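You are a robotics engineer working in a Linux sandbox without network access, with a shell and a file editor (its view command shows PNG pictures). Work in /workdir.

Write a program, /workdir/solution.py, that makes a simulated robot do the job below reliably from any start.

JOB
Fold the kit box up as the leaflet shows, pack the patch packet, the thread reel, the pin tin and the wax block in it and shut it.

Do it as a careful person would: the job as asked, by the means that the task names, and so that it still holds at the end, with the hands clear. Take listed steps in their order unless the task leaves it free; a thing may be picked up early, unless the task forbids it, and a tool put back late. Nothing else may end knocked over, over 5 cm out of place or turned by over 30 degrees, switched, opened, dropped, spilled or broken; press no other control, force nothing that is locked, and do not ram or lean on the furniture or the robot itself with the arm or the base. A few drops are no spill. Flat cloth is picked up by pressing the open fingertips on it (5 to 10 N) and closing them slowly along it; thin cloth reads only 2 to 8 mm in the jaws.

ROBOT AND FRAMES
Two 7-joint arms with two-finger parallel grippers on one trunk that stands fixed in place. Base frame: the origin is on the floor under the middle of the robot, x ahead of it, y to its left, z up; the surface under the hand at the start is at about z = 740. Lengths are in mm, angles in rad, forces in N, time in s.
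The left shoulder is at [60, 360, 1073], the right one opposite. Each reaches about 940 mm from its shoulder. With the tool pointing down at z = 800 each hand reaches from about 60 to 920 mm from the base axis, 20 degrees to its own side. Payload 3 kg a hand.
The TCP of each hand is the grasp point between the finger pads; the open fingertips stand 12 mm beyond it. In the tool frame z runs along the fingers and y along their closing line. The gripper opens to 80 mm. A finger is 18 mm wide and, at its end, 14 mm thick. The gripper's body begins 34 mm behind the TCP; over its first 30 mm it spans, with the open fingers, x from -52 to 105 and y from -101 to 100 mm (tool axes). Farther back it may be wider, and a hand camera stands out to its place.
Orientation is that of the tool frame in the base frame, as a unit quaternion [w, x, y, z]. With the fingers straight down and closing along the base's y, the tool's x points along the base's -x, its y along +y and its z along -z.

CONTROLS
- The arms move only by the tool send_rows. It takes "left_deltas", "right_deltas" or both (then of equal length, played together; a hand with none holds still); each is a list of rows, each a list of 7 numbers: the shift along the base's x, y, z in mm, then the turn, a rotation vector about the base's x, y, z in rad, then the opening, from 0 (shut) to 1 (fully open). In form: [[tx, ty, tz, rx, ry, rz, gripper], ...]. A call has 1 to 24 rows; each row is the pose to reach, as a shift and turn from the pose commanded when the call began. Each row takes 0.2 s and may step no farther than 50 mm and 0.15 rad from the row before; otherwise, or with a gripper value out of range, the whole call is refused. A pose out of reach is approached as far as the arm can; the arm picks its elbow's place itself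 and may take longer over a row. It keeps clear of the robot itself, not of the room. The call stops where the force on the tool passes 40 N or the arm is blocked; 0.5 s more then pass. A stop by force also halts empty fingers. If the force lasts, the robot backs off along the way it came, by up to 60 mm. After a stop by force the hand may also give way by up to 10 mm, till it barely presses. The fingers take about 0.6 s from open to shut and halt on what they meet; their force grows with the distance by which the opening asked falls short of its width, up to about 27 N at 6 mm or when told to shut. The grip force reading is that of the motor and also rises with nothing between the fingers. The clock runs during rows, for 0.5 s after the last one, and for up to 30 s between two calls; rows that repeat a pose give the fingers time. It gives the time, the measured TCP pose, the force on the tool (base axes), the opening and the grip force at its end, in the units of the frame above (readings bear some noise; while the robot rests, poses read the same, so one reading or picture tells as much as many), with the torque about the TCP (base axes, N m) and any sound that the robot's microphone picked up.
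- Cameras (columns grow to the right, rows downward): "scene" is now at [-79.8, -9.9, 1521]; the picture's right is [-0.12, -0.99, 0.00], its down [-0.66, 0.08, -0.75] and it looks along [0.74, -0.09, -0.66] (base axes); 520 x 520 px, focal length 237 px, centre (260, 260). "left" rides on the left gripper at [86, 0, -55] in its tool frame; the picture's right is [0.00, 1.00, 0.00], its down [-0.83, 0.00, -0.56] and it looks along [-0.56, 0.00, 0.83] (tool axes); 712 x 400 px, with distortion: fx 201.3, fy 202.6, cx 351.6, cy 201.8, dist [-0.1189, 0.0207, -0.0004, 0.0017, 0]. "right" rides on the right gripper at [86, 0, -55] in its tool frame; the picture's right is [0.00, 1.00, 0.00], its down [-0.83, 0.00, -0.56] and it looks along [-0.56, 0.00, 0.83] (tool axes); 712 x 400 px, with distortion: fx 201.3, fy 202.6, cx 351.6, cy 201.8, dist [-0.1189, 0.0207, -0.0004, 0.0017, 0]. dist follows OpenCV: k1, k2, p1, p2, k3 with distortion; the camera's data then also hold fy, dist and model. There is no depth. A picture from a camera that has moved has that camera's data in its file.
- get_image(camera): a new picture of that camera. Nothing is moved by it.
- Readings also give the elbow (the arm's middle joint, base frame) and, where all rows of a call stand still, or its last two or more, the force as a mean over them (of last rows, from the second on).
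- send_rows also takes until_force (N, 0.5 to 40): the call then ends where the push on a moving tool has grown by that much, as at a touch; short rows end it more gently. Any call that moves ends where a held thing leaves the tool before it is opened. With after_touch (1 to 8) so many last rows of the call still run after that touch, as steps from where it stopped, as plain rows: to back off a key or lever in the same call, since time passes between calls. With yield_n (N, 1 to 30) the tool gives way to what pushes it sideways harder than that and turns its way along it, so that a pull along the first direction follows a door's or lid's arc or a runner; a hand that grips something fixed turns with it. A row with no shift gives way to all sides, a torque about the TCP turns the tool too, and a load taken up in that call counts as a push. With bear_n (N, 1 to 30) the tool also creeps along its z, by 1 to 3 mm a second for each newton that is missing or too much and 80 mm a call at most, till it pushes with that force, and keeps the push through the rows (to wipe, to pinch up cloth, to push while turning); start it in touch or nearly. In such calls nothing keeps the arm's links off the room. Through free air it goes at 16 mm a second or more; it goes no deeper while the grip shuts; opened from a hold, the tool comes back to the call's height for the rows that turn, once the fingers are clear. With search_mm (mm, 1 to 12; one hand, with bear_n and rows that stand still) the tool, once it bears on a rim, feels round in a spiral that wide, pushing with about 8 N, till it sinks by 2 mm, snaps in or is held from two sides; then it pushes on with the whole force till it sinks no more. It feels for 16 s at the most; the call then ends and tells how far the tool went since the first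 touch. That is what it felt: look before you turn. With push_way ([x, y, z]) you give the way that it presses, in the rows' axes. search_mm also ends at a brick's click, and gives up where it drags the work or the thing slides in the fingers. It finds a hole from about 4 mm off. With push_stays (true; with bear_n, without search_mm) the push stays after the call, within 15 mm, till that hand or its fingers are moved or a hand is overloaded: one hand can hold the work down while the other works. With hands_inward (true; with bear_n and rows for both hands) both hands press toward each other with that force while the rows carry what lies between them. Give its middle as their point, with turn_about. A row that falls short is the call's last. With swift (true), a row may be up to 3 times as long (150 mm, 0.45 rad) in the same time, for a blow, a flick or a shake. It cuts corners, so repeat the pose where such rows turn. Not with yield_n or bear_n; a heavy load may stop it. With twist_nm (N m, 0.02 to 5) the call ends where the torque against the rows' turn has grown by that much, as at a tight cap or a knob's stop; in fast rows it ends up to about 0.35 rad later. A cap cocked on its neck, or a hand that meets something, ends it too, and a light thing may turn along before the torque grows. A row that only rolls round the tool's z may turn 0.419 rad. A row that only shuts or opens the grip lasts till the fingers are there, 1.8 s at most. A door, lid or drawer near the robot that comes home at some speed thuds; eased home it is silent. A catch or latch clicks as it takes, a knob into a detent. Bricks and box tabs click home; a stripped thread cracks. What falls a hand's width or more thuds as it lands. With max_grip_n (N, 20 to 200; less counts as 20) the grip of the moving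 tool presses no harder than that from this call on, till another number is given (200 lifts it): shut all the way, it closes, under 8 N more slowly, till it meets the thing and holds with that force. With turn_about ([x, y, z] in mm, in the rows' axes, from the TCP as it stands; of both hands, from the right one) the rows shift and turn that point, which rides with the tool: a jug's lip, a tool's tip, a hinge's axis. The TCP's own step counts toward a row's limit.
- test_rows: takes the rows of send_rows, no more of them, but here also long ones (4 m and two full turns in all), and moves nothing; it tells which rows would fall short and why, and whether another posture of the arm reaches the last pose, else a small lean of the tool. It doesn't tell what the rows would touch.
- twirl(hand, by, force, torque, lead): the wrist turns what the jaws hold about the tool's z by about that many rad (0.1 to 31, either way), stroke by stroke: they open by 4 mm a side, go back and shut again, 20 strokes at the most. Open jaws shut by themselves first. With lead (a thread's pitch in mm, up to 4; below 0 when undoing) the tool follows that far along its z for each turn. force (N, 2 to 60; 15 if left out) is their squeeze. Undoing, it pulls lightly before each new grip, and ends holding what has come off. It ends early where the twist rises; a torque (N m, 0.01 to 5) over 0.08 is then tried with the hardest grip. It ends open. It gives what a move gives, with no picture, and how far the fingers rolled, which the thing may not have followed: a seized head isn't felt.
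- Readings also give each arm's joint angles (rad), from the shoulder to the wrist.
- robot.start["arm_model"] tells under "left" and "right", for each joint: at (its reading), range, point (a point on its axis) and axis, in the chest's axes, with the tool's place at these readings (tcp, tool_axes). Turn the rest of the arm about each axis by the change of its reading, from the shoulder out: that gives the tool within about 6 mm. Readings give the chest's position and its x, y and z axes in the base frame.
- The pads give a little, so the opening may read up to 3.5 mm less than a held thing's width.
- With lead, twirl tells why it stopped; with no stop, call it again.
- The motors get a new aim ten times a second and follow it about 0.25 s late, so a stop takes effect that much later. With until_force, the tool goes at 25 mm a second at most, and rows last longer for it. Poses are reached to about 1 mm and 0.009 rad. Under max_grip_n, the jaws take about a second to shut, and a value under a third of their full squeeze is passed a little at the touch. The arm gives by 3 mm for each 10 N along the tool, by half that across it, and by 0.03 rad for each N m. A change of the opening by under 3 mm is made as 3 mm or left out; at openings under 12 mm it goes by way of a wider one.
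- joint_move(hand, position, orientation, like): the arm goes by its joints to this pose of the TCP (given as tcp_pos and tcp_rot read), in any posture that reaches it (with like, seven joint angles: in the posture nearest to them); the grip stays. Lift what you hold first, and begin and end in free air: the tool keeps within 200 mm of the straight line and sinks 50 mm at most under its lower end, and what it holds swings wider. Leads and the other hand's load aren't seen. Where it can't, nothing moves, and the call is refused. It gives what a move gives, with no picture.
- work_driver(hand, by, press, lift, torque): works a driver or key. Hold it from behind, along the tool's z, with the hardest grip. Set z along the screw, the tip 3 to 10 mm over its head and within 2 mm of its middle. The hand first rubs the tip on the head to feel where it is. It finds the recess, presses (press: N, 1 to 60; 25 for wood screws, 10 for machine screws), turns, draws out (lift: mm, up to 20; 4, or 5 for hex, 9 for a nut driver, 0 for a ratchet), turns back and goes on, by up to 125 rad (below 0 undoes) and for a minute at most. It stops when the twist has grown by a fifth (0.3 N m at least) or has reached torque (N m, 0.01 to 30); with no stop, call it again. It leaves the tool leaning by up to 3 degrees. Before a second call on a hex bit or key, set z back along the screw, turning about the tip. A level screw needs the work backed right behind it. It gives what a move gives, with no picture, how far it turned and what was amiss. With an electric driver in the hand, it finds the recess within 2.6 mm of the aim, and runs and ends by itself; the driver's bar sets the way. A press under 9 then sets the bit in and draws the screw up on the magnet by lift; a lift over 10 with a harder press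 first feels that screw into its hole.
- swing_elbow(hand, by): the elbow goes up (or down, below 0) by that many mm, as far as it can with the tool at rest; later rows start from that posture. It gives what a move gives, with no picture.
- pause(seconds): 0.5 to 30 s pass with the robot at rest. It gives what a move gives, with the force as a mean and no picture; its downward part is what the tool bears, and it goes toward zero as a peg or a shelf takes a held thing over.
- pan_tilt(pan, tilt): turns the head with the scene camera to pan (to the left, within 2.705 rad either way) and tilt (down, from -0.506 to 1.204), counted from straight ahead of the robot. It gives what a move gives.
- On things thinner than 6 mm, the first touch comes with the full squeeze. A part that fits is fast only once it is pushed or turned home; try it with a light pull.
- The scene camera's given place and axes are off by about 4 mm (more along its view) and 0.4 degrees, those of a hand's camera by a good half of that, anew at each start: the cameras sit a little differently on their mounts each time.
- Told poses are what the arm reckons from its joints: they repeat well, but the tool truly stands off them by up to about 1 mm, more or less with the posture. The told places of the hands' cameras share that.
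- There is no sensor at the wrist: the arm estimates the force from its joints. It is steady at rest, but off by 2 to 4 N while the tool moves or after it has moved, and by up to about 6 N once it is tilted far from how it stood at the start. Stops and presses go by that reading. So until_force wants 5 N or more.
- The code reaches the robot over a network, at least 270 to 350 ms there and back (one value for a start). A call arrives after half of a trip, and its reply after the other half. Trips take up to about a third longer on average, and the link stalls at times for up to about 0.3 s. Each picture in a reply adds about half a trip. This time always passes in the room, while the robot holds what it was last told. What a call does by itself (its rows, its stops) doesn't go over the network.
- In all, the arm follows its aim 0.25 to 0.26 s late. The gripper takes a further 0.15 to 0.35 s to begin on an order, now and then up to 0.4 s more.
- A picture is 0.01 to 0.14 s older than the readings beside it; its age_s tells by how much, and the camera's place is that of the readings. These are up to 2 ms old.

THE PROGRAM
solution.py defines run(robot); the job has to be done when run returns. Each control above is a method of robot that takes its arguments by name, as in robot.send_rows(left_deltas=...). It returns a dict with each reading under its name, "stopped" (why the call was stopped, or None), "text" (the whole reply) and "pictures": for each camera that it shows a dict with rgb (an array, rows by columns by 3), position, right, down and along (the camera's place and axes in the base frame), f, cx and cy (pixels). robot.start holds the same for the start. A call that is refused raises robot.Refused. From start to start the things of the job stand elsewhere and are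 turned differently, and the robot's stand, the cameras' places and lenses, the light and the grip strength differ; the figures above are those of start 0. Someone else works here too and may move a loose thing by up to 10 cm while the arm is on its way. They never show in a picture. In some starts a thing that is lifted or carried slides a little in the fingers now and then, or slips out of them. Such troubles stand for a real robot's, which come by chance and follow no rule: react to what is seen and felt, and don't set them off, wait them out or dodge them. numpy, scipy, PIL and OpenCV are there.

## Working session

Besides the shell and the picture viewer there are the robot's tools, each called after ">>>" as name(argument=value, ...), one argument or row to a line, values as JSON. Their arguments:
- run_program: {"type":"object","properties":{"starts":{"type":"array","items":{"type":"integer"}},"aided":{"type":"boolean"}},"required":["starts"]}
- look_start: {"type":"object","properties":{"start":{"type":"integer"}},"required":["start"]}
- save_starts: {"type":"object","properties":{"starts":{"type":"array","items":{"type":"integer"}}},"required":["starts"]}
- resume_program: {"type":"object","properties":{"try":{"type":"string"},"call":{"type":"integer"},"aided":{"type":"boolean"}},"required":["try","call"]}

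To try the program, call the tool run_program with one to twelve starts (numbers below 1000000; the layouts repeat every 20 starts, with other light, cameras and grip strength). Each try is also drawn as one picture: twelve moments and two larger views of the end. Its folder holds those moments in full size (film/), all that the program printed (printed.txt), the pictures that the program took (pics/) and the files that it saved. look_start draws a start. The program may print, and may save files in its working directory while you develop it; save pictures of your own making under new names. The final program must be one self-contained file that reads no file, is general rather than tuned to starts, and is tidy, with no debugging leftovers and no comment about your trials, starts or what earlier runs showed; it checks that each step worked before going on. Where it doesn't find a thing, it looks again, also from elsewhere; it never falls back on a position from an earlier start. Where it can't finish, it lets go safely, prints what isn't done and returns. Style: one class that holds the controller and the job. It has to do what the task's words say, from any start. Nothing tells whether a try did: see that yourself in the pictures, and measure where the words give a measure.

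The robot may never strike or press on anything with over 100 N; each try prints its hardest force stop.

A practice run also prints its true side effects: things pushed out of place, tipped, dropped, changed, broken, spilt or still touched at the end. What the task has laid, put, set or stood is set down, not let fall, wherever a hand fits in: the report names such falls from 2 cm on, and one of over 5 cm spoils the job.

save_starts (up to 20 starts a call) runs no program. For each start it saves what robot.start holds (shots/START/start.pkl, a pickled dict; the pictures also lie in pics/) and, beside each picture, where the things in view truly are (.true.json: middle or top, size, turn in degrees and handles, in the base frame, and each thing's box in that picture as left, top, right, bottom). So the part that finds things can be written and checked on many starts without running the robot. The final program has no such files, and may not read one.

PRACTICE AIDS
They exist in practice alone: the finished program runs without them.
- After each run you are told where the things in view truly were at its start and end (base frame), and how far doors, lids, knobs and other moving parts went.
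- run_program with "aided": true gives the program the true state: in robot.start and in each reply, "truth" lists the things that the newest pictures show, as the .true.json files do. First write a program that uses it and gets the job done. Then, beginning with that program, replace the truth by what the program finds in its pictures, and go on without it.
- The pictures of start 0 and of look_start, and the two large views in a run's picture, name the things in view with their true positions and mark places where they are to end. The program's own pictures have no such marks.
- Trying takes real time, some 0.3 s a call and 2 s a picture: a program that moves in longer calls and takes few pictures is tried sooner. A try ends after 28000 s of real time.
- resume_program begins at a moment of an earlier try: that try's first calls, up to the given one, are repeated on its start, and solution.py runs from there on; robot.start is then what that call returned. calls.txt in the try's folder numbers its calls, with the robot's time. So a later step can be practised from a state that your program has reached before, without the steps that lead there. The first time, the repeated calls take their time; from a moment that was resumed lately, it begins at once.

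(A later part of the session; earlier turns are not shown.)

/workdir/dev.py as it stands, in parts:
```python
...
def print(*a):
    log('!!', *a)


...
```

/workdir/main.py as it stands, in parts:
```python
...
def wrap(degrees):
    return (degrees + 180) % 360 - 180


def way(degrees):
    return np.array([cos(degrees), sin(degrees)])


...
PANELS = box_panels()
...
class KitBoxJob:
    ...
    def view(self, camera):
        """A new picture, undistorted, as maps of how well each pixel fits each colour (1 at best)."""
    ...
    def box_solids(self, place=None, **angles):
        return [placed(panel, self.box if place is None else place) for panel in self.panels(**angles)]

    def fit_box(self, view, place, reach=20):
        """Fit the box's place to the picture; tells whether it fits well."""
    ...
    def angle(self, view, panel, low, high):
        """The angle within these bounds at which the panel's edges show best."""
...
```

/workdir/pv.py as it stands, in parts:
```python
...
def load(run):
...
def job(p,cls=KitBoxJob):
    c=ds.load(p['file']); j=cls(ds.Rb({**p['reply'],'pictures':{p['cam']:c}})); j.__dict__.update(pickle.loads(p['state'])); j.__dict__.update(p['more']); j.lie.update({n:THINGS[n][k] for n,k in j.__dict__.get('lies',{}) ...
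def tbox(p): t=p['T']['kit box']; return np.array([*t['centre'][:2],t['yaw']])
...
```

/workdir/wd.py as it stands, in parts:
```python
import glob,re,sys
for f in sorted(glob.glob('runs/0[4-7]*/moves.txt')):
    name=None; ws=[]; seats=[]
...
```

>>> run_program(
  starts=[69,42,64],
  aided=true,
)

```text
start 69: the program ran to its end; ended at 362 s after 165 calls; force stops 1, the hardest at 40 N; side effects: kit box is still touched; kit box lid is still touched; picture: runs/077_start69/film.png
truly, at the start (base frame, mm): kit box middle [620.0, -66.0, 741.0], turned -175.0 degrees; patch packet middle [753.0, 273.0, 750.0], turned 155.0 degrees; kit box inside top [620.0, -68.0, 743.0], turned -175.0 degrees; thread reel middle [530.0, 175.0, 754.0], turned -63.0 degrees; pin tin middle [560.0, 326.0, 749.0], turned 4.0 degrees; wax block middle [673.0, 410.0, 749.0], turned -42.0 degrees; kit box back wall middle [629.0, -173.0, 741.0], turned to -0.0 degrees (shut 90.0, open 0.0); kit box left back ear middle [741.0, -163.0, 741.0], turned to 0.0 degrees (shut 90.0, open 0.0); folded teal t-shirt middle [494.0, 636.0, 791.0], turned -90.0 degrees; kit box left side middle [732.0, -56.0, 741.0], turned to 0.0 degrees (shut 90.0, open 0.0); kit box right back ear middle [518.0, -182.0, 741.0], turned to 0.0 degrees (shut 90.0, open 0.0); kit box lid middle [638.0, -275.0, 741.0], turned to 0.0 degrees (shut 90.0, open 0.0); kit box right side middle [508.0, -76.0, 741.0], turned to 0.0 degrees (shut 90.0, open 0.0); folded teal t-shirt middle [496.0, 642.0, 771.0], turned -89.0 degrees; kit box left lid wing middle [740.0, -269.0, 741.0], turned to 0.0 degrees (shut 90.0, open 0.0); folded teal t-shirt middle [484.0, 636.0, 750.0], turned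 -91.0 degrees
truly, at the end (base frame, mm): kit box middle [502.0, -134.0, 741.0], turned -178.0 degrees; patch packet middle [753.0, 273.0, 750.0], turned 155.0 degrees; kit box inside top [502.0, -136.0, 743.0], turned -178.0 degrees; thread reel middle [521.0, 219.0, 754.0], turned -63.0 degrees; pin tin middle [560.0, 326.0, 749.0], turned 4.0 degrees; wax block middle [673.0, 410.0, 749.0], turned -42.0 degrees; kit box back wall middle [505.0, -241.0, 741.0], turned to -0.0 degrees (shut 90.0, open 0.0); kit box right back ear middle [402.0, -238.0, 768.0], turned to -38.5 degrees (shut 90.0, open 0.0); kit box lid middle [508.0, -343.0, 741.0], turned to 0.0 degrees (shut 90.0, open 0.0); kit box left back ear middle [606.0, -232.0, 768.0], turned to -35.7 degrees (shut 90.0, open 0.0); kit box right front ear middle [396.0, -36.0, 768.0], turned to -38.5 degrees (shut 90.0, open 0.0); kit box right side middle [417.0, -136.0, 767.0], turned to 94.2 degrees (shut 90.0, open 0.0); kit box left side middle [587.0, -131.0, 767.0], turned to 93.4 degrees (shut 90.0, open 0.0); kit box right lid wing middle [407.0, -349.0, 742.0], turned to 0.0 degrees (shut 90.0, open 0.0); kit box left lid wing middle [610.0, -343.0, 742.0], turned to 0.4 degrees (shut 90.0, open 0.0); kit box lid flap middle [511.0, -440.0, 741.0], turned to -0.0 degrees (shut 90.0, open 0.0)
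truly, parts that move: kit box back wall turns from 90 (shut) to 0 (open) degrees: -0 at the start, -0 to 0.1 on the way, -0 at the end; kit box left back ear turns from 90 (shut) to 0 (open) degrees: 0 at the start, -64 to 0.4 on the way, -35.7 at the end; kit box left side turns from 90 (shut) to 0 (open) degrees: 0 at the start, 0 to 156.3 on the way, 93.4 at the end; kit box right back ear turns from 90 (shut) to 0 (open) degrees: 0 at the start, -68.2 to 0 on the way, -38.5 at the end; kit box lid turns from 90 (shut) to 0 (open) degrees: 0 at the start, 0 to 0 on the way, 0 at the end; kit box right side turns from 90 (shut) to 0 (open) degrees: 0 at the start, 0 to 157.6 on the way, 94.2 at the end; kit box left lid wing turns from 90 (shut) to 0 (open) degrees: 0 at the start, 0 to 0.4 on the way, 0.4 at the end; kit box right lid wing turns from 90 (shut) to 0 (open) degrees: 0 at the start, 0 to 0 on the way, 0 at the end

start 42: the program ran to its end; ended at 257 s after 119 calls; force stops 0; side effects: none; picture: runs/077_start42/film.png
truly, at the start (base frame, mm): kit box middle [539.0, -228.0, 741.0], turned 69.0 degrees; patch packet middle [884.0, 70.0, 750.0], turned -38.0 degrees; kit box inside top [537.0, -227.0, 743.0], turned 69.0 degrees; thread reel middle [736.0, 159.0, 754.0], turned -106.0 degrees; pin tin middle [732.0, -21.0, 749.0], turned 77.0 degrees; wax block middle [655.0, 180.0, 749.0], turned 19.0 degrees; kit box back wall middle [439.0, -189.0, 741.0], turned to -0.0 degrees (shut 90.0, open 0.0); kit box left side middle [498.0, -332.0, 741.0], turned to 0.0 degrees (shut 90.0, open 0.0); kit box left back ear middle [399.0, -293.0, 741.0], turned to 0.0 degrees (shut 90.0, open 0.0); kit box right side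 middle [580.0, -123.0, 741.0], turned to -0.0 degrees (shut 90.0, open 0.0); kit box right back ear middle [480.0, -85.0, 741.0], turned to 0.0 degrees (shut 90.0, open 0.0); kit box lid middle [344.0, -151.0, 741.0], turned to -0.0 degrees (shut 90.0, open 0.0); kit box front wall middle [639.0, -267.0, 741.0], turned to -0.0 degrees (shut 90.0, open 0.0); kit box left lid wing middle [304.0, -245.0, 741.0], turned to 0.0 degrees (shut 90.0, open 0.0); kit box left front ear middle [598.0, -371.0, 741.0], turned to -0.0 degrees (shut 90.0, open 0.0); kit box wall top middle [666.0, -278.0, 741.0], turned to -0.0 degrees (shut 90.0, open 0.0)
truly, at the end (base frame, mm): kit box middle [532.0, -249.0, 742.0], turned 65.0 degrees; patch packet middle [884.0, 70.0, 750.0], turned -38.0 degrees; kit box inside top [530.0, -248.0, 743.0], turned 65.0 degrees; thread reel middle [736.0, 159.0, 754.0], turned -106.0 degrees; pin tin middle [739.0, 20.0, 749.0], turned 77.0 degrees; wax block middle [655.0, 180.0, 749.0], turned 19.0 degrees; folded teal t-shirt middle [544.0, 436.0, 791.0], turned -90.0 degrees; folded teal t-shirt middle [546.0, 442.0, 771.0], turned -89.0 degrees; folded teal t-shirt middle [534.0, 436.0, 750.0], turned -91.0 degrees; kit box left side middle [484.0, -350.0, 742.0], turned to 0.4 degrees (shut 90.0, open 0.0); kit box left front ear middle [581.0, -396.0, 742.0], turned to 0.1 degrees (shut 90.0, open 0.0); kit box left back ear middle [387.0, -304.0, 742.0], turned to 0.1 degrees (shut 90.0, open 0.0); kit box front wall middle [629.0, -294.0, 742.0], turned to 0.0 degrees (shut 90.0, open 0.0); kit box back wall middle [435.0, -203.0, 742.0], turned to -0.0 degrees (shut 90.0, open 0.0); kit box left lid wing middle [296.0, -250.0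, 742.0], turned to 0.2 degrees (shut 90.0, open 0.0); kit box wall top middle [655.0, -307.0, 742.0], turned to -0.0 degrees (shut 90.0, open 0.0)
truly, parts that move: kit box back wall turns from 90 (shut) to 0 (open) degrees: -0 at the start, -0 to 0.1 on the way, -0 at the end; kit box left side turns from 90 (shut) to 0 (open) degrees: 0 at the start, 0 to 0.4 on the way, 0.4 at the end; kit box left back ear turns from 90 (shut) to 0 (open) degrees: 0 at the start, 0 to 0.1 on the way, 0.1 at the end; kit box right side turns from 90 (shut) to 0 (open) degrees: -0 at the start, -0 to 96.5 on the way, 50.2 at the end; kit box right back ear turns from 90 (shut) to 0 (open) degrees: 0 at the start, 0 to 0 on the way, 0 at the end; kit box lid turns from 90 (shut) to 0 (open) degrees: -0 at the start, -0 to -0 on the way, -0 at the end; kit box front wall turns from 90 (shut) to 0 (open) degrees: -0 at the start, -0 to -0 on the way, 0 at the end; kit box left lid wing turns from 90 (shut) to 0 (open) degrees: 0 at the start, 0 to 0.2 on the way, 0.2 at the end

start 64: the program ran to its end; ended at 287 s after 135 calls; force stops 0; side effects: none; picture: runs/077_start64/film.png
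truly, at the start (base frame, mm): kit box middle [578.0, -199.0, 741.0], turned -168.0 degrees; patch packet middle [548.0, 143.0, 750.0], turned 126.0 degrees; kit box inside top [578.0, -200.0, 743.0], turned -168.0 degrees; thread reel middle [423.0, 37.0, 754.0], turned -85.0 degrees; pin tin middle [803.0, 70.0, 749.0], turned 112.0 degrees; wax block middle [667.0, 85.0, 749.0], turned 106.0 degrees; kit box back wall middle [601.0, -303.0, 741.0], turned to -0.0 degrees (shut 90.0, open 0.0); kit box lid middle [623.0, -403.0, 741.0], turned to 0.0 degrees (shut 90.0, open 0.0); kit box left back ear middle [710.0, -279.0, 741.0], turned to 0.0 degrees (shut 90.0, open 0.0); kit box right back ear middle [491.0, -327.0, 741.0], turned to 0.0 degrees (shut 90.0, open 0.0); kit box left lid wing middle [723.0, -384.0, 741.0], turned to 0.0 degrees (shut 90.0, open 0.0); kit box right lid wing middle [524.0, -428.0, 741.0], turned to 0.0 degrees (shut 90.0, open 0.0); kit box left side middle [687.0, -175.0, 741.0], turned to 0.0 degrees (shut 90.0, open 0.0); kit box right side middle [468.0, -223.0, 741.0], turned to 0.0 degrees (shut 90.0, open 0.0); kit box lid flap middle [644.0, -498.0, 741.0], turned to 0.0 degrees (shut 90.0, open 0.0); box leaflet middle [884.0, -191.0, 873.0], turned -90.0 degrees
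truly, at the end (base frame, mm): kit box middle [605.0, -195.0, 742.0], turned -166.0 degrees; patch packet middle [541.0, 240.0, 750.0], turned -174.0 degrees; kit box inside top [606.0, -196.0, 743.0], turned -166.0 degrees; thread reel middle [420.0, 220.0, 754.0], turned -25.0 degrees; pin tin middle [803.0, 70.0, 749.0], turned 112.0 degrees; wax block middle [667.0, 85.0, 749.0], turned 106.0 degrees; folded teal t-shirt middle [444.0, 486.0, 791.0], turned -90.0 degrees; folded teal t-shirt middle [446.0, 492.0, 771.0], turned -89.0 degrees; folded teal t-shirt middle [434.0, 486.0, 750.0], turned -91.0 degrees; kit box right back ear middle [531.0, -323.0, 761.0], turned to 0.0 degrees (shut 90.0, open 0.0); kit box right lid wing middle [558.0, -425.0, 742.0], turned to 0.0 degrees (shut 90.0, open 0.0); kit box right side middle [505.0, -220.0, 761.0], turned to 49.6 degrees (shut 90.0, open 0.0); kit box lid middle [656.0, -398.0, 741.0], turned to 0.0 degrees (shut 90.0, open 0.0); kit box back wall middle [631.0, -299.0, 742.0], turned to -0.0 degrees (shut 90.0, open 0.0); kit box lid flap middle [680.0, -492.0, 742.0], turned to 0.0 degrees (shut 90.0, open 0.0); cone dish middle [528.0, -658.0, 745.0], turned -90.0 degrees
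truly, parts that move: kit box back wall turns from 90 (shut) to 0 (open) degrees: -0 at the start, -0.1 to -0 on the way, -0 at the end; kit box lid turns from 90 (shut) to 0 (open) degrees: 0 at the start, 0 to 0 on the way, 0 at the end; kit box left back ear turns from 90 (shut) to 0 (open) degrees: 0 at the start, 0 to 0.1 on the way, 0.1 at the end; kit box right back ear turns from 90 (shut) to 0 (open) degrees: 0 at the start, 0 to 0 on the way, 0 at the end; kit box left lid wing turns from 90 (shut) to 0 (open) degrees: 0 at the start, 0 to 0 on the way, 0 at the end; kit box right lid wing turns from 90 (shut) to 0 (open) degrees: 0 at the start, 0 to 0 on the way, 0 at the end; kit box left side turns from 90 (shut) to 0 (open) degrees: 0 at the start, 0 to 0.3 on the way, 0.3 at the end; kit box right side turns from 90 (shut) to 0 (open) degrees: 0 at the start, 0 to 94.9 on the way, 49.6 at the end
```

```bash
cd /workdir && for s in 69 42 64; do echo == $s; ./G 077_start$s | sed -n '/^#4/,$p' | cut -c1-500; ./G 077_start$s '^#4' '^#5' | grep -A6 'turn_box:' | head -24; done; ./G 077_start69 '^#5' | grep '^p'
```

```text
== 69
#4 t=76 turn_box ; p15 RS 29/24.4 ; p15 RS 26/24.4 ; p18 RS 52/45.2 ; p18 RS 46/45.2 ; [502 -136 -180]
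#5 t=194 fold_side left ; 216.4 pin:411<pin:1577 stopped in row 9 (right hand): the force on the tool passed
!! fold_side left: stopped in row 9 (right hand): the force on the tool passed its limit at 40 N ; p23 LS 28/27.6 ; p23 LS 30/27.6 ; p26 LS 94/93.4 ; p26 LS 94/93.4 ; [501 -134 -178] LBE-36 LFE-36 LS93 RS50
#6 t=310 fold_side right ; p29 RS 92/94.2 ; p29 box [-3.4 -0.4 -0.6] 0.94 ; p29 RS 94/94.2 ; [502 -134 -178] RBE-38 LBE-36 RFE-38 RS94 LS93
163.7 turn_box:1261 l[-18.6 -105.7 2.1] e[-2.4 -0.2 10.2] F[-0 -3 21] w79.9 g0 r[103.4 55.4 21.9] e[0.2 -0.7 -0.1] F[-0 -0 1] w79.5 g0 | 
167.3 turn_box:1262 l[-18.8 -105.6 2.1] e[-2.6 -0.2 10.2] F[-1 -4 21] w79.9 g0 r[89.6 56 22.3] e[1 -0.1 0.3] F[4 1 -1] w7.8 g1 | RS80
170.3 rest:379 l[-11.4 -105.9 5.3] e[0.7 -0.1 -0.6] F[-2 1 -0] w79.9 g0 | [631 -67 -173] RS74
171.8 rest:379 l[-10.1 -105.6 104.8] e[0.1 0.4 -0.2] F[-1 -0 -0] w79.9 g0 | [631 -67 -174]
177.4 rest:379 l[108.3 -461.3 217.9] e[0.2 -0.3 0.4] F[-1 2 -0] w79.9 g0 | [631 -67 -173]
179.6 rest:379 l[118.6 -514.9 240.5] e[0.5 0.3 0.5] F[0 -0 1] w79.9 g0 | [630 -67 -173]
181.2 turn_box:1265 r[86.8 53.8 22.5] e[-0.6 0.1 0.5] F[2 -1 0] w3.0 g30 | [623 -68 -173] RS89
182.5 turn_box:1265 r[86.8 53.8 22.5] e[-0.6 0.1 0.5] F[2 -1 0] w3.0 g30 | 
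185.7 slide_box:1150 r[86.5 54.5 22.9] e[-0 -0.5 -0.1] F[-1 -1 -0] w3.0 g30 | [490 -135 -180]
187.7 slide_box:1152 r[99 53.8 23.4] e[0.5 -0.2 0.4] F[-1 -1 -1] w79.9 g0 | [502 -136 -180] RS50
189.1 slide_box:1154 r[98.4 54.5 130.6] e[-0.1 0.5 0.6] F[0 -2 -1] w79.9 g0 | 
p19 box [1.4 0.5 0.1] 0.98
194.0 rest:379 r[51.5 294.2 240.5] e[-0.5 0.2 0.5] F[1 0 -1] w79.9 g0 | 
[502 -136 -180]
== 42
#4 t=81 turn_box ; p15 RS 26/28.1 ; p15 RS 29/28.1 ; p18 RS 51/48.1 ; p18 RS 51/48.1
!! turn_box : the right side is not in the fingers ; p21 RS 54/50.2 ; p21 RS 53/50.2
!! turn_box : the right side is not in the fingers ; [532 -249 65] RS50
#5 t=247 rest right
#6 t=248 rest left
!! Not done: turn the box, fold the left side, fold the right side, fold the left front ear, fold the right front ear, fold the front wall, clear the way on, draw the box on, fold the right back ear, 
165.8 turn_box:1261 l[102.9 -57 22.6] e[-0.3 0.2 0.6] F[1 -0 -1] w79.7 g0 r[-18.3 104.5 2.9] e[0 -0 6.9] F[-4 3 23] w79.7 g0 | 
169.5 turn_box:1262 l[89.2 -57.4 22.7] e[0.6 -0.4 0.7] F[0 0 1] w8.0 g2 r[-18.3 104.5 2.9] e[0 -0 6.9] F[-4 2 23] w79.7 g0 | RS82
171.2 rest:379 r[-13.5 103.5 9.7] e[-0.1 -0.3 -0.3] F[0 2 1] w79.8 g0 | [537 -233 67] RS72
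172.7 rest:379 r[-13.9 103.7 105] e[-0.5 -0 0] F[-1 0 -0] w79.8 g0 | 
176.5 rest:379 r[-215.9 3.1 240.5] e[-0.5 -0 0.5] F[-2 0 0] w79.8 g0 | 
182.6 turn_box:1265 l[96.3 -56 22.2] e[0 -0.1 0.2] F[-1 0 -1] w8.8 g3 | 
183.8 turn_box:1265 l[96.3 -56 22.2] e[0 -0.1 0.2] F[-1 -0 -1] w8.8 g3 | 
!! turn_box : the right side is not in the fingers
185.6 let_go:1442 l[99.6 -55.7 22.1] e[0.1 -0.1 0.1] F[-1 -0 -1] w38.8 g0 | [536 -236 67] RS51
187.6 let_go:1444 l[102.3 -53.9 41.9] e[-0.4 0.1 -0.1] F[0 -0 -1] w38.8 g0 | [535 -238 66] RS48
189.2 let_go:1446 l[102.5 -54.3 130.3] e[-0.1 -0.3 0.3] F[-1 1 -0] w38.8 g0 | 
191.0 let_go:1444 r[-209.8 -0.5 260] e[0.2 -0 0] F[-3 1 0] w79.8 g0 | 
192.5 set_up:423 r[-243.1 -25.9 150] e[-0.6 -0.1 0] F[1 0 1] w79.8 g0 | 
--
220.9 turn_box:1261 l[103.5 -56 23] e[-0.6 0.6 1] F[-2 1 -0] w79.9 g0 r[-18.1 103.8 3.1] e[-0.6 -0.2 7.2] F[-7 2 22] w79.8 g0 | 
224.6 turn_box:1262 l[89.7 -56.3 22.5] e[0.1 0.3 0.5] F[3 -1 0] w8.5 g1 r[-18.1 103.8 3.1] e[-0.6 -0.2 7.2] F[-6 2 22] w79.8 g0 | RS82
226.9 rest:379 r[-12.9 104.9 10.6] e[-0.3 -0.2 0.7] F[-0 0 0] w79.8 g0 | [534 -243 66] RS74
228.5 rest:379 r[-12.7 105 105] e[-1.1 -0.5 0] F[-0 -0 1] w79.8 g0 | [534 -244 66]
232.2 rest:379 r[-204.4 1 239.9] e[-0.4 -0.1 -0.1] F[-0 -0 1] w79.8 g0 | 
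238.3 turn_box:1265 l[95.3 -55.5 22.5] e[-0.3 -0.5 0.5] F[-0 -1 -1] w8.3 g3 | 
239.6 turn_box:1265 l[95.3 -55.5 22.5] e[-0.3 -0.5 0.5] F[-0 -1 -1] w8.3 g3 | 
!! turn_box : the right side is not in the fingers
241.4 let_go:1442 l[99.4 -53.5 22.4] e[-0.2 -0.6 0.4] F[-1 -1 -1] w38.4 g0 | [533 -247 65] RS52
243.3 let_go:1444 l[101.7 -53.1 42.3] e[-0.1 -0.1 0.3] F[-1 0 0] w38.4 g0 | [532 -249 65] RS50
== 64
#4 t=101 turn_box ; p17 RS 32/24.7 ; p17 box [-3.5 0 0.8] 0.66 ; p17 RS 30/24.7 ; p20 RS 50/47.0 ; p20 RS 50/47.0
!! turn_box : the right side is not in the fingers ; p23 RS 54/49.5 ; p23 RS 52/49.5
!! turn_box : the right side is not in the fingers ; [605 -195 -166] RS50
#5 t=281 rest right
#6 t=286 rest left
!! Not done: turn the box, fold the left side, fold the right side, fold the left front ear, fold the right front ear, fold the front wall, clear the way on, draw the box on, fold the right back ear, 
192.9 turn_box:1261 l[-20.5 -105.8 3.5] e[-0.8 1.1 11] F[1 -8 22] w79.8 g0 r[103.3 53.8 21.6] e[-0.2 -0.2 -0.4] F[1 -0 -1] w80.1 g0 | 
196.5 turn_box:1262 l[-20.7 -105.5 3.5] e[-1 1.4 11] F[-0 -7 21] w79.8 g0 r[89.4 54.2 22.1] e[0.4 0.2 0.1] F[5 0 -1] w7.3 g1 | RS82
198.1 rest:379 l[-16.6 -105.9 6.8] e[-0.5 -0 0.3] F[0 -3 -1] w79.4 g0 | [586 -197 -165] RS74
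199.5 rest:379 l[-16.6 -106 105.5] e[-0.4 -0.1 0.5] F[-1 -2 -0] w79.4 g0 | 
205.2 rest:379 l[-15.8 -582.1 225.1] e[-0.3 0.3 0.8] F[0 1 -1] w79.4 g0 | [588 -198 -166]
206.8 rest:379 l[-18.2 -642.9 240.7] e[-0.2 -0.3 0.7] F[0 1 -0] w79.4 g0 | 
213.6 turn_box:1265 r[95.3 53.3 22] e[0.3 -0.2 0] F[1 0 -0] w8.0 g4 | [587 -198 -166]
214.8 turn_box:1265 r[95.3 53.3 21.9] e[0.3 -0.2 -0.1] F[1 0 0] w8.0 g4 | 
!! turn_box : the right side is not in the fingers
216.6 let_go:1444 l[-19.5 -642.1 260.3] e[-0.4 0.3 0.3] F[-0 -2 -2] w79.4 g0 | 
218.3 let_go:1442 r[99.5 53.4 21.9] e[0.3 -0.1 -0.1] F[1 0 -1] w38.1 g0 | [591 -197 -166] RS51
220.1 let_go:1444 r[101.9 54.3 41.7] e[0.6 0.2 -0.3] F[2 -1 0] w38.1 g0 | [593 -196 -166] RS47
221.6 let_go:1446 r[101.9 54.4 130.1] e[0.6 0.3 0.1] F[1 1 -1] w38.1 g0 | 
223.0 set_up:423 l[-32.1 -678.1 150.5] e[-0 0.2 0.5] F[0 -3 -1] w79.4 g0 | 
--
252.9 turn_box:1261 l[-19.4 -105.1 3.4] e[-0.7 1.4 11.2] F[2 -5 20] w79.8 g0 r[103.7 53.6 21.9] e[0.5 -0.8 -0.1] F[1 -0 -0] w80.1 g0 | 
256.6 turn_box:1262 l[-19.4 -105.1 3.4] e[-0.7 1.4 11.2] F[2 -4 20] w79.8 g0 r[89.7 54 22.5] e[1 -0.4 0.5] F[5 -0 -1] w7.7 g1 | RS82
258.2 rest:379 l[-15.5 -105.8 5.6] e[-0.4 -0.3 -0.6] F[-1 -1 -2] w79.4 g0 | [599 -195 -165] RS73
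259.9 rest:379 l[-14.5 -106.4 105.1] e[-0.4 -0.7 0.1] F[-3 -1 -2] w79.4 g0 | [600 -195 -165]
265.5 rest:379 l[-2.8 -583.6 224.2] e[-0.3 0.2 -0.1] F[1 0 1] w79.4 g0 | [601 -196 -166]
267.1 rest:379 l[-4.7 -643.8 240.3] e[0.2 0.1 0.3] F[-1 -2 0] w79.4 g0 | 
273.1 turn_box:1265 r[95.7 53.8 22.2] e[0.1 0.1 0.2] F[1 1 -1] w8.8 g3 | 
274.4 turn_box:1265 r[95.7 53.8 22.2] e[0.1 0.1 0.2] F[1 1 -1] w8.8 g2 | 
!! turn_box : the right side is not in the fingers
p20 box [-1.9 1.6 0.1] 1.00
p21 box [-2.2 1.5 0.1] 1.00
p22 box [-2.4 0.7 0.1] 1.00
p23 LS 28/27.6
p23 box [-1 0.8 -0.5] 0.99
p23 LS 30/27.6
p24 box [-0.7 0.9 -0.5] 0.98
p25 box [-0.7 0.7 -0.5] 0.98
p26 LS 94/93.4
p26 box [-1.5 0.5 -0.6] 0.98
p26 LS 94/93.4
p27 box [-1.8 -0.1 -0.6] 0.84
p28 box [-1.3 0.1 -0.4] 0.74
p29 RS 92/94.2
p29 box [-3.4 -0.4 -0.6] 0.94
p29 RS 94/94.2
```

```bash
cd /workdir && grep -H 'passed its limit' runs/0[5-7]*/moves.txt | grep -v '!!' | sed 's/runs\///; s/\/moves.txt//' | awk '{w=""; for(i=1;i<=NF;i++){ if($i=="limit") w=$(i+2); if($i=="row") r=$(i+1)" "$(i+2)}; print $1,$2,r,w}' | tail -40; ./G 077_start69 '^#5' '^#6' | head -24
```

```text
052_start7:555.0 fold_front:1202<<module>:1 3 (left 43
053_start7:554.1 fold_front:1200<<module>:1 2 (right 40
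053_start7:557.4 let_go:1315<<module>:1 3 (right 57
063_start16:164.6 lift_edge:1034<turn_box:1183 5 (right 41
067_start18:322.8 push_over:1123<fold_side:1266 13 (right 40
069_start42:166.5 turn_box:1253<<module>:1 8 (right 77
070_start42:645.8 press:11<<module>:16 14 (left 44
076_start69:168.3 turn_box:1263<<module>:1 15 (left 40
077_start69:216.4 pin:411<pin:1577 9 (right 40
#5 t=194 fold_side left
195.4 set_up:423 r[42.2 333.5 150.5] e[0.2 -0.5 0.5] F[0 -2 0] w79.9 g0 | [502 -136 -180]
199.5 set_up:425 l[-165.7 -46.2 129.7] e[0.5 -0.6 -0.3] F[-2 -1 -1] w8.1 g0 | 
202.3 stand_by:368 l[-18.8 -225.4 150.4] e[-0.8 0.2 0.4] F[-1 -1 -1] w0.0 g0 | 
stand_by left 6.6s elbow 48 [-0.8 0.9 1.4 2.2 -1 1 -0.4] [-0.2 -0.4 -0.2 0.3 -0.2 0.1]
208.1 set_up:428 l[-166.4 -45.7 130.5] e[-0.2 -0.1 0.5] F[2 -1 0] w0.0 g0 | 
p20 box [-1.9 1.6 0.1] 1.00
210.5 stand_by:368 r[27.1 223.6 150.1] e[0.3 0.1 0.1] F[-0 0 1] w0.0 g33 | 
stand_by right 2.4s elbow 37 [-1.7 0.6 1.6 2.6 -0.9 0.8 0.6] [-0.3 -0.1 0.1 -0 -0.2 -0.1]
212.3 pin:406 r[27 43.2 104.6] e[0.2 -0.3 -0.4] F[-0 -0 0] w0.0 g33 | RS50
213.9 pin:407 r[27.2 43.4 11.7] e[0.4 -0.1 -0.3] F[2 -1 0] w0.0 g33 | 
216.4 pin:411 r[26.7 44 3.4] e[-0.1 0.5 6.1] F[0 -0 0] w0.0 g3 stopped in row 9 (right hand): the force on the tool passed its limit at 40 N | 
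!! fold_side left: stopped in row 9 (right hand): the force on the tool passed its limit at 40 N
218.2 let_go:1444 l[-166.2 -45.7 149.9] e[-0.1 -0.2 -0.4] F[0 -1 -2] w0.0 g0 r[26.8 44 3.4] e[0.1 -0 0] F[0 -0 -0] w0.0 g0 | 
220.0 let_go:1444 r[27.3 44.1 23.1] e[0.6 0.1 -0.3] F[0 -2 1] w0.0 g0 | 
221.4 let_go:1446 r[27.3 44.1 128.8] e[0.6 0.1 -1.2] F[-0 -0 -0] w0.0 g0 | 
223.2 set_up:423 r[26.7 224.3 149.8] e[0 0.3 -0.2] F[-1 -0 0] w0.0 g0 | 
224.2 set_up:425 l[-163.3 -47 129.9] e[-0.3 -0.1 -0.1] F[1 0 0] w0.0 g0 | 
p21 box [-2.2 1.5 0.1] 1.00
225.7 stand_by:368 r[26.7 223.7 149.9] e[-0.4 0.2 -0.1] F[-1 -0 0] w0.0 g0 | 
stand_by right 1.5s elbow 35 [-1.7 0.6 1.6 2.6 -0.9 0.8 0.6] [0.4 -0.2 -0.1 0.1 -0.1 -0.1]
227.7 pin:406 r[27.4 43.4 105.2] e[0.3 -0.1 0.2] F[-0 -0 0] w0.0 g0 | 
229.5 pin:407 r[27.2 43.7 12.2] e[0.1 0.2 0.2] F[-0 0 -1] w0.0 g0 | 
232.9 pin:411 r[27.1 43.3 3.1] e[-0 -0.2 5.9] F[3 4 17] w0.0 g0 | 
```

```bash
cd /workdir && cat ds.py | head -30; cat > v69.py <<'E'
import pv,ds,ov,numpy as np,cv2
from main import *
np.set_printoptions(precision=2,suppress=True,linewidth=200)
P=pv.load('077_start69'); p=P[28]
class J(KitBoxJob):
    def fit(s,*a,**k):
        r=super().fit(*a,**k); s.share=r[1]; s.res=r[0]; return r
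# the right side's angle as run 075 read it
p18=dict(P[18]); p18['file']='runs/075_start69/pics/111_right.png'
j,c=pv.job(p18,J); print(c['position'],P[18]['position']); v=j.view(R); print(j.angle(v,'right side',0,90),j.fit_box(v,j.box),j.share,j.angle(v,'right side',0,90))
p26=dict(P[26]); p26['file']='runs/075_start69/pics/176_left.png'
j,c=pv.job(p26,J); print(c['position'],P[26]['position']); v=j.view(L); print(j.angle(v,'left side',0,120),j.fit_box(v,j.box),j.share,j.angle(v,'left side',0,120))
p=dict(p); p['file']='runs/075_start69/pics/188_left.png'
j,c=pv.job(p,J); v=j.view(L); print(c['position'],p['position'],{k:a for k,a in j.fold.items() if a}); b=j.box.copy()
for ls in (90,92,94,96,98):
    o=[]
    for rs in (40,43,46,50,53,56):
        j.fold.update({'left side':ls,'right side':rs}); j.fit_box(v,b); o.append(j.share)
    print(ls,np.array(o))
E
python3 v69.py
```

```text
"""near views of the chained start-10 runs with their truth"""
import pickle,glob,os,json,numpy as np,cv2
import main
from scipy.spatial.transform import Rotation as Rot
def load(f):
    c=json.load(open(f[:-4]+'.json')); c['rgb']=cv2.imread(f)[...,::-1]; return c
def old():
    out=[]
    for r in sorted(glob.glob('runs/0[1-3]*')):
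        if not os.path.exists(r+'/snaps.pkl') or int(r[5:8])>38: continue
        S=[s for s in pickle.load(open(r+'/snaps.pkl','rb')) if ' pic ' in s['tag']]; k=0
        for f in sorted(glob.glob(r+'/pics/*.png')):
            cam=f[:-4].split('_')[-1]
            if '/000_' in f or cam=='scene': continue
            c=load(f)
            for i in range(k,len(S)):
                s=S[i]; m=s['m'][cam]
                if s['tag'].endswith(cam) and np.linalg.norm(m[:3]+main.tool_axes(m)@[86,0,-55]-c['position'])<2.5 and 'kit box' in s['T']:
                    k=i+1; d={'pictures':{cam:c}}
                    for h in('left','right'):
                        q=Rot.from_matrix(main.tool_axes(s['m'][h])).as_quat(); d.update({h+'_tcp_pos':s['m'][h][:3],h+'_tcp_rot':[q[3],*q[:3]],h+'_width':s['m'][h][6]})
                    T=s['T']; b=T['kit box']
                    out.append(dict(name=r[5:8]+'/'+os.path.basename(f)[:-4],cam=cam,reply=d,T=T,box=np.array([*b['centre'][:2],b['yaw']]),fold={n:T.get('kit box '+n,{}).get('now',0) for n in main.PANELS})); break
    return out
class Rb:
    def __init__(s,d): s.start=d
    def get_image(s,camera): return s.start
if __name__=='__main__':
    for i,d in enumerate(old()): print(i,d['name'],d['box'],' '.join(f"{''.join(w[0] for w in n.split())}{a:.0f}" for n,a in d['fold'].items() if abs(a)>3))
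[489.0, -221.3, 936.0] [ 487.8 -221.2  936.3]
51.5 True 0.7081081081081081 46.5
[643.4, 11.0, 936.8] [643.5  10.3 936.6]
95.0 True 0.9787234042553191 93.5
[351.7, 5.2, 937.0] [352.4   3.1 936.4] {'left side': np.float64(93.5), 'left front ear': -36, 'left back ear': -36, 'right side': np.float64(46.5)}
90 [0.4  0.38 0.46 0.71 0.73 0.57]
92 [0.49 0.4  0.42 0.79 0.83 0.58]
94 [0.66 0.66 0.65 0.99 0.94 0.59]
96 [0.66 0.62 0.76 0.99 0.69 0.67]
98 [0.55 0.7  0.87 0.84 0.48 0.58]
```

```bash
cd /workdir && cat > lo.py <<'E'
import pv,sys,re,glob,time,pickle,numpy as np,multiprocessing as mp
from main import *
np.set_printoptions(precision=1,suppress=True,linewidth=200)
def fit(j,v,place,names,sp=2):
    def model(values): return [(v,'card',j.box_solids(values[:3],**dict(zip(names,values[3:]))))]
    return j.fit(model,[*place,*(j.fold[n] for n in names)],[10,10,4]+[sp]*len(names),20)
def err(a,t): e=a[:3]-t; e[2]=wrap(e[2]); return e
def one(run):
    P=pv.load(run); out=[]; rng=np.random.default_rng(1)
    txt=open(glob.glob(f'runs/{run}')[0]+'/moves.txt').read()
    for i,sh in {int(m[1]):float(m[2]) for m in re.finditer(r'p(\d+) box \[.*?\] ([\d.]+)',txt)}.items():
        p=P[i]
        if p['cam']=='scene' or 'kit box' not in p['seen'] or (sh>0.8 and rng.random()>0.12): continue
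        j,c=pv.job(p); v=j.view(p['cam']); t=pv.tbox(p)
        if p['where'].startswith('check') and i+1<len(P): j.fold=pickle.loads(P[i+1]['state'])['fold']
        names=[n for n in PANELS if j.fold[n]]
        a,sa=fit(j,v,j.box,[]); t0=time.process_time(); b,sb=fit(j,v,j.box,names); dt=time.process_time()-t0
        b1,sb1=fit(j,v,j.box,names,0.7)
        w=t+[*(rng.uniform(20,60)*way(rng.uniform(0,360))),rng.uniform(-6,6)]
        fa,sfa=fit(j,v,w,[]); fb,sfb=fit(j,v,w,names); fb1,sfb1=fit(j,v,w,names,.7)
        out.append((run,i,p['tag'],dt,[(err(x,t),s) for x,s in((a,sa),(b,sb),(b1,sb1),(fa,sfa),(fb,sfb),(fb1,sfb1))]))
    return out
if __name__=='__main__':
    O=sum(mp.Pool(2).map(one,[f'074_start{s}' for s in range(50,60)]+['077_start69']),[]); pickle.dump(O,open('lo.pkl','wb'))
E
time timeout 570 python3 lo.py; python3 - <<'E'
import pickle,numpy as np
np.set_printoptions(precision=2,suppress=True,linewidth=200)
O=pickle.load(open('lo.pkl','rb')); print(len(O),'time',max(o[3] for o in O))
E=np.array([[np.hypot(*e[:2]) for e,s in o[4]] for o in O]); Y=np.array([[abs(e[2]) for e,s in o[4]] for o in O]); S=np.array([[s for e,s in o[4]] for o in O])
for name,m in (('weak',(S[:,0]<=.8)&(S[:,0]>.4)),('good',S[:,0]>.8)):
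    print(name,m.sum(),'err',E[m,:3].mean(0),E[m,:3].max(0),'yaw',Y[m,:3].max(0),'share',S[m,:3].mean(0),S[m,:3].min(0))
for k in (3,4,5):
    m=E[:,k]>6; print('wrong',m.sum(),np.sort(S[m,k])[::-1][:16],E[m,k][np.argsort(-S[m,k])][:8])
E
```

```text
121 time 0.09070256899999762
weak 46 err [1.04 0.98 0.91] [2.4  2.96 2.51] yaw [0.73 0.75 0.73] share [0.74 0.93 0.9 ] [0.6  0.73 0.73]
good 75 err [1.45 1.24 1.3 ] [3.44 3.07 3.25] yaw [0.91 0.87 0.88] share [0.94 0.97 0.97] [0.8  0.85 0.82]
wrong 96 [0.64 0.5  0.49 0.48 0.48 0.46 0.39 0.39 0.37 0.36 0.36 0.35 0.35 0.34 0.34 0.33] [39.69 30.76 31.33 30.96 27.13 37.1   7.85 39.54]
wrong 96 [0.63 0.6  0.6  0.5  0.5  0.49 0.48 0.47 0.39 0.39 0.39 0.38 0.36 0.36 0.36 0.33] [33.59 39.45 40.73 30.22 29.75 26.34 21.32  6.75]
wrong 97 [0.61 0.58 0.5  0.5  0.49 0.49 0.47 0.44 0.41 0.4  0.37 0.37 0.37 0.37 0.36 0.36] [36.33 34.53 30.35 24.42 30.57 29.13 36.66  8.08]
real	0m25.758s
user	0m47.193s
sys	0m0.767s
```

```bash
cd /workdir && cat > lo2.py <<'E'
from lo import *
def one(run):
    try: P=pv.load(run)
    except Exception as e: return []
    out=[]; rng=np.random.default_rng(abs(hash(run))%1000)
    txt=open(glob.glob(f'runs/{run}')[0]+'/moves.txt').read()
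    for i,sh in {int(m[1]):float(m[2]) for m in re.finditer(r'p(\d+) box \[.*?\] ([\d.]+)',txt)}.items():
        if i>=len(P): continue
        p=P[i]
        if p['cam']=='scene' or 'kit box' not in p['seen'] or p['where'].startswith(('check','stow')) or 'file' not in p: continue
        j,c=pv.job(p); v=j.view(p['cam']); t=pv.tbox(p)
        names=[n for n in PANELS if j.fold[n]]
        w=t+[*(rng.uniform(20,100)*way(rng.uniform(0,360))),rng.uniform(-6,6)]
        out.append((run,i,p['tag'],p['where'],[(err(x,t),s) for x,s in(fit(j,v,j.box,[]),fit(j,v,j.box,names,1.5),fit(j,v,w,[]),fit(j,v,w,names,1.5))]))
    return out
if __name__=='__main__':
    runs=[d[5:] for k in('074','067','064','077') for d in glob.glob(f'runs/{k}_*')]
    O=sum(mp.Pool(2).map(one,runs,1),[]); pickle.dump(O,open('lo.pkl','wb'))
E
time timeout 570 python3 lo2.py; cat > lo3.py <<'E'
import pickle,numpy as np
np.set_printoptions(precision=2,suppress=True,linewidth=200)
O=pickle.load(open('lo.pkl','rb')); print(len(O))
E=np.array([[np.hypot(*e[:2]) for e,s in o[4]] for o in O]); Y=np.array([[abs(e[2]) for e,s in o[4]] for o in O]); S=np.array([[s for e,s in o[4]] for o in O])
print('err',E[:,:2].mean(0),np.percentile(E[:,:2],[95,99,100],axis=0).T,'yaw',np.percentile(Y[:,:2],[95,99,100],axis=0).T)
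for k in(0,1): print('lowest',np.sort(S[:,k])[:14])
for i in np.argsort(S[:,1])[:6]: print(O[i][:4],S[i,:2],E[i,:2])
for i in np.argsort(-E[:,1])[:6]: print('E',O[i][:4],S[i,:2],E[i,:2])
for k in (2,3):
    m=E[:,k]>6; print('wrong',m.sum(),np.sort(S[m,k])[::-1][:20])
m=np.nonzero(E[:,3]>6)[0]
for i in m[np.argsort(-S[m,3])][:6]: print(O[i][:4],S[i],E[i])
E
python3 lo3.py; grep -h ' p0 box\|^p0 box' runs/0[67]*/moves.txt | awk '{print $NF}' | sort -n | head -5
```

```text
476
err [1.21 1.11] [[2.68 3.24 3.44]
 [2.49 3.02 4.8 ]] yaw [[0.67 0.9  0.93]
 [0.64 0.81 0.88]]
lowest [0.62 0.66 0.67 0.68 0.68 0.69 0.69 0.71 0.71 0.72 0.72 0.72 0.72 0.73]
lowest [0.71 0.71 0.73 0.73 0.75 0.81 0.82 0.82 0.83 0.84 0.84 0.85 0.85 0.86]
('077_start42', 13, 'turn_box ', 'set_up:430<turn_box:1252') [0.71 0.71] [1.35 1.35]
('077_start42', 19, 'turn_box ', 'set_up:430<turn_box:1254') [0.62 0.71] [2.79 1.47]
('074_start56', 19, 'turn_box ', 'set_up:434<turn_box:1251') [0.73 0.73] [0.29 0.29]
('077_start42', 16, 'turn_box ', 'set_up:430<turn_box:1254') [0.72 0.73] [1.24 1.02]
('074_start51', 10, 'turn_box ', 'set_up:434<turn_box:1251') [0.75 0.75] [1.28 1.28]
('074_start53', 40, 'fold_front ', 'set_up:434<fold_front:1296') [0.73 0.81] [0.62 0.99]
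E ('074_start54', 46, 'draw_box_on ', 'slide_box:1154<draw_box_on:1345') [0.9  0.95] [3.44 4.8 ]
E ('074_start54', 82, 'pack thread reel', 'pack:1069<<module>:1') [0.93 0.96] [3.15 3.22]
E ('074_start57', 62, 'fold_flap ', 'set_up:434<fold_flap:1360') [1. 1.] [3.11 3.12]
E ('074_start54', 53, 'fold_wing left', 'set_up:430<fold_wing:1350') [0.98 0.98] [3.1  3.11]
E ('074_start51', 83, 'pack pin tin', 'pack:1069<<module>:1') [0.95 0.98] [3.29 3.04]
E ('074_start54', 102, 'pack wax block', 'pack:1069<<module>:1') [0.92 0.99] [3.31 3.02]
wrong 387 [0.73 0.72 0.65 0.61 0.58 0.57 0.52 0.52 0.52 0.51 0.51 0.5  0.48 0.48 0.47 0.47 0.46 0.46 0.44 0.44]
wrong 387 [0.73 0.69 0.66 0.66 0.64 0.64 0.61 0.57 0.56 0.56 0.52 0.52 0.51 0.51 0.49 0.48 0.48 0.48 0.48 0.47]
('077_start42', 20, 'turn_box ', 'set_up:434<turn_box:1254') [0.79 0.91 0.73 0.73] [ 3.06  1.68 32.93 26.89]
('077_start42', 17, 'turn_box ', 'set_up:434<turn_box:1254') [0.92 0.94 0.72 0.69] [ 1.33  1.    8.27 33.07]
('074_start57', 17, 'turn_box ', 'set_up:434<turn_box:1253') [0.99 0.99 0.65 0.66] [ 0.57  0.16 45.23 48.31]
('074_start54', 28, 'fold_side left', 'set_up:434<fold_side:1274') [0.97 0.96 0.57 0.66] [ 3.16  2.93 58.48 61.32]
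('074_start51', 17, 'fold_side left', 'set_up:434<fold_side:1272') [1.   1.   0.8  0.64] [ 0.84  0.86  4.27 10.18]
('077_start64', 22, 'turn_box ', 'set_up:434<turn_box:1254') [0.92 0.99 0.52 0.64] [ 2.4   1.38 50.44 46.93]
0.89
0.91
0.91
0.91
0.92
real	1m6.032s
user	2m6.418s
sys	0m1.914s
```

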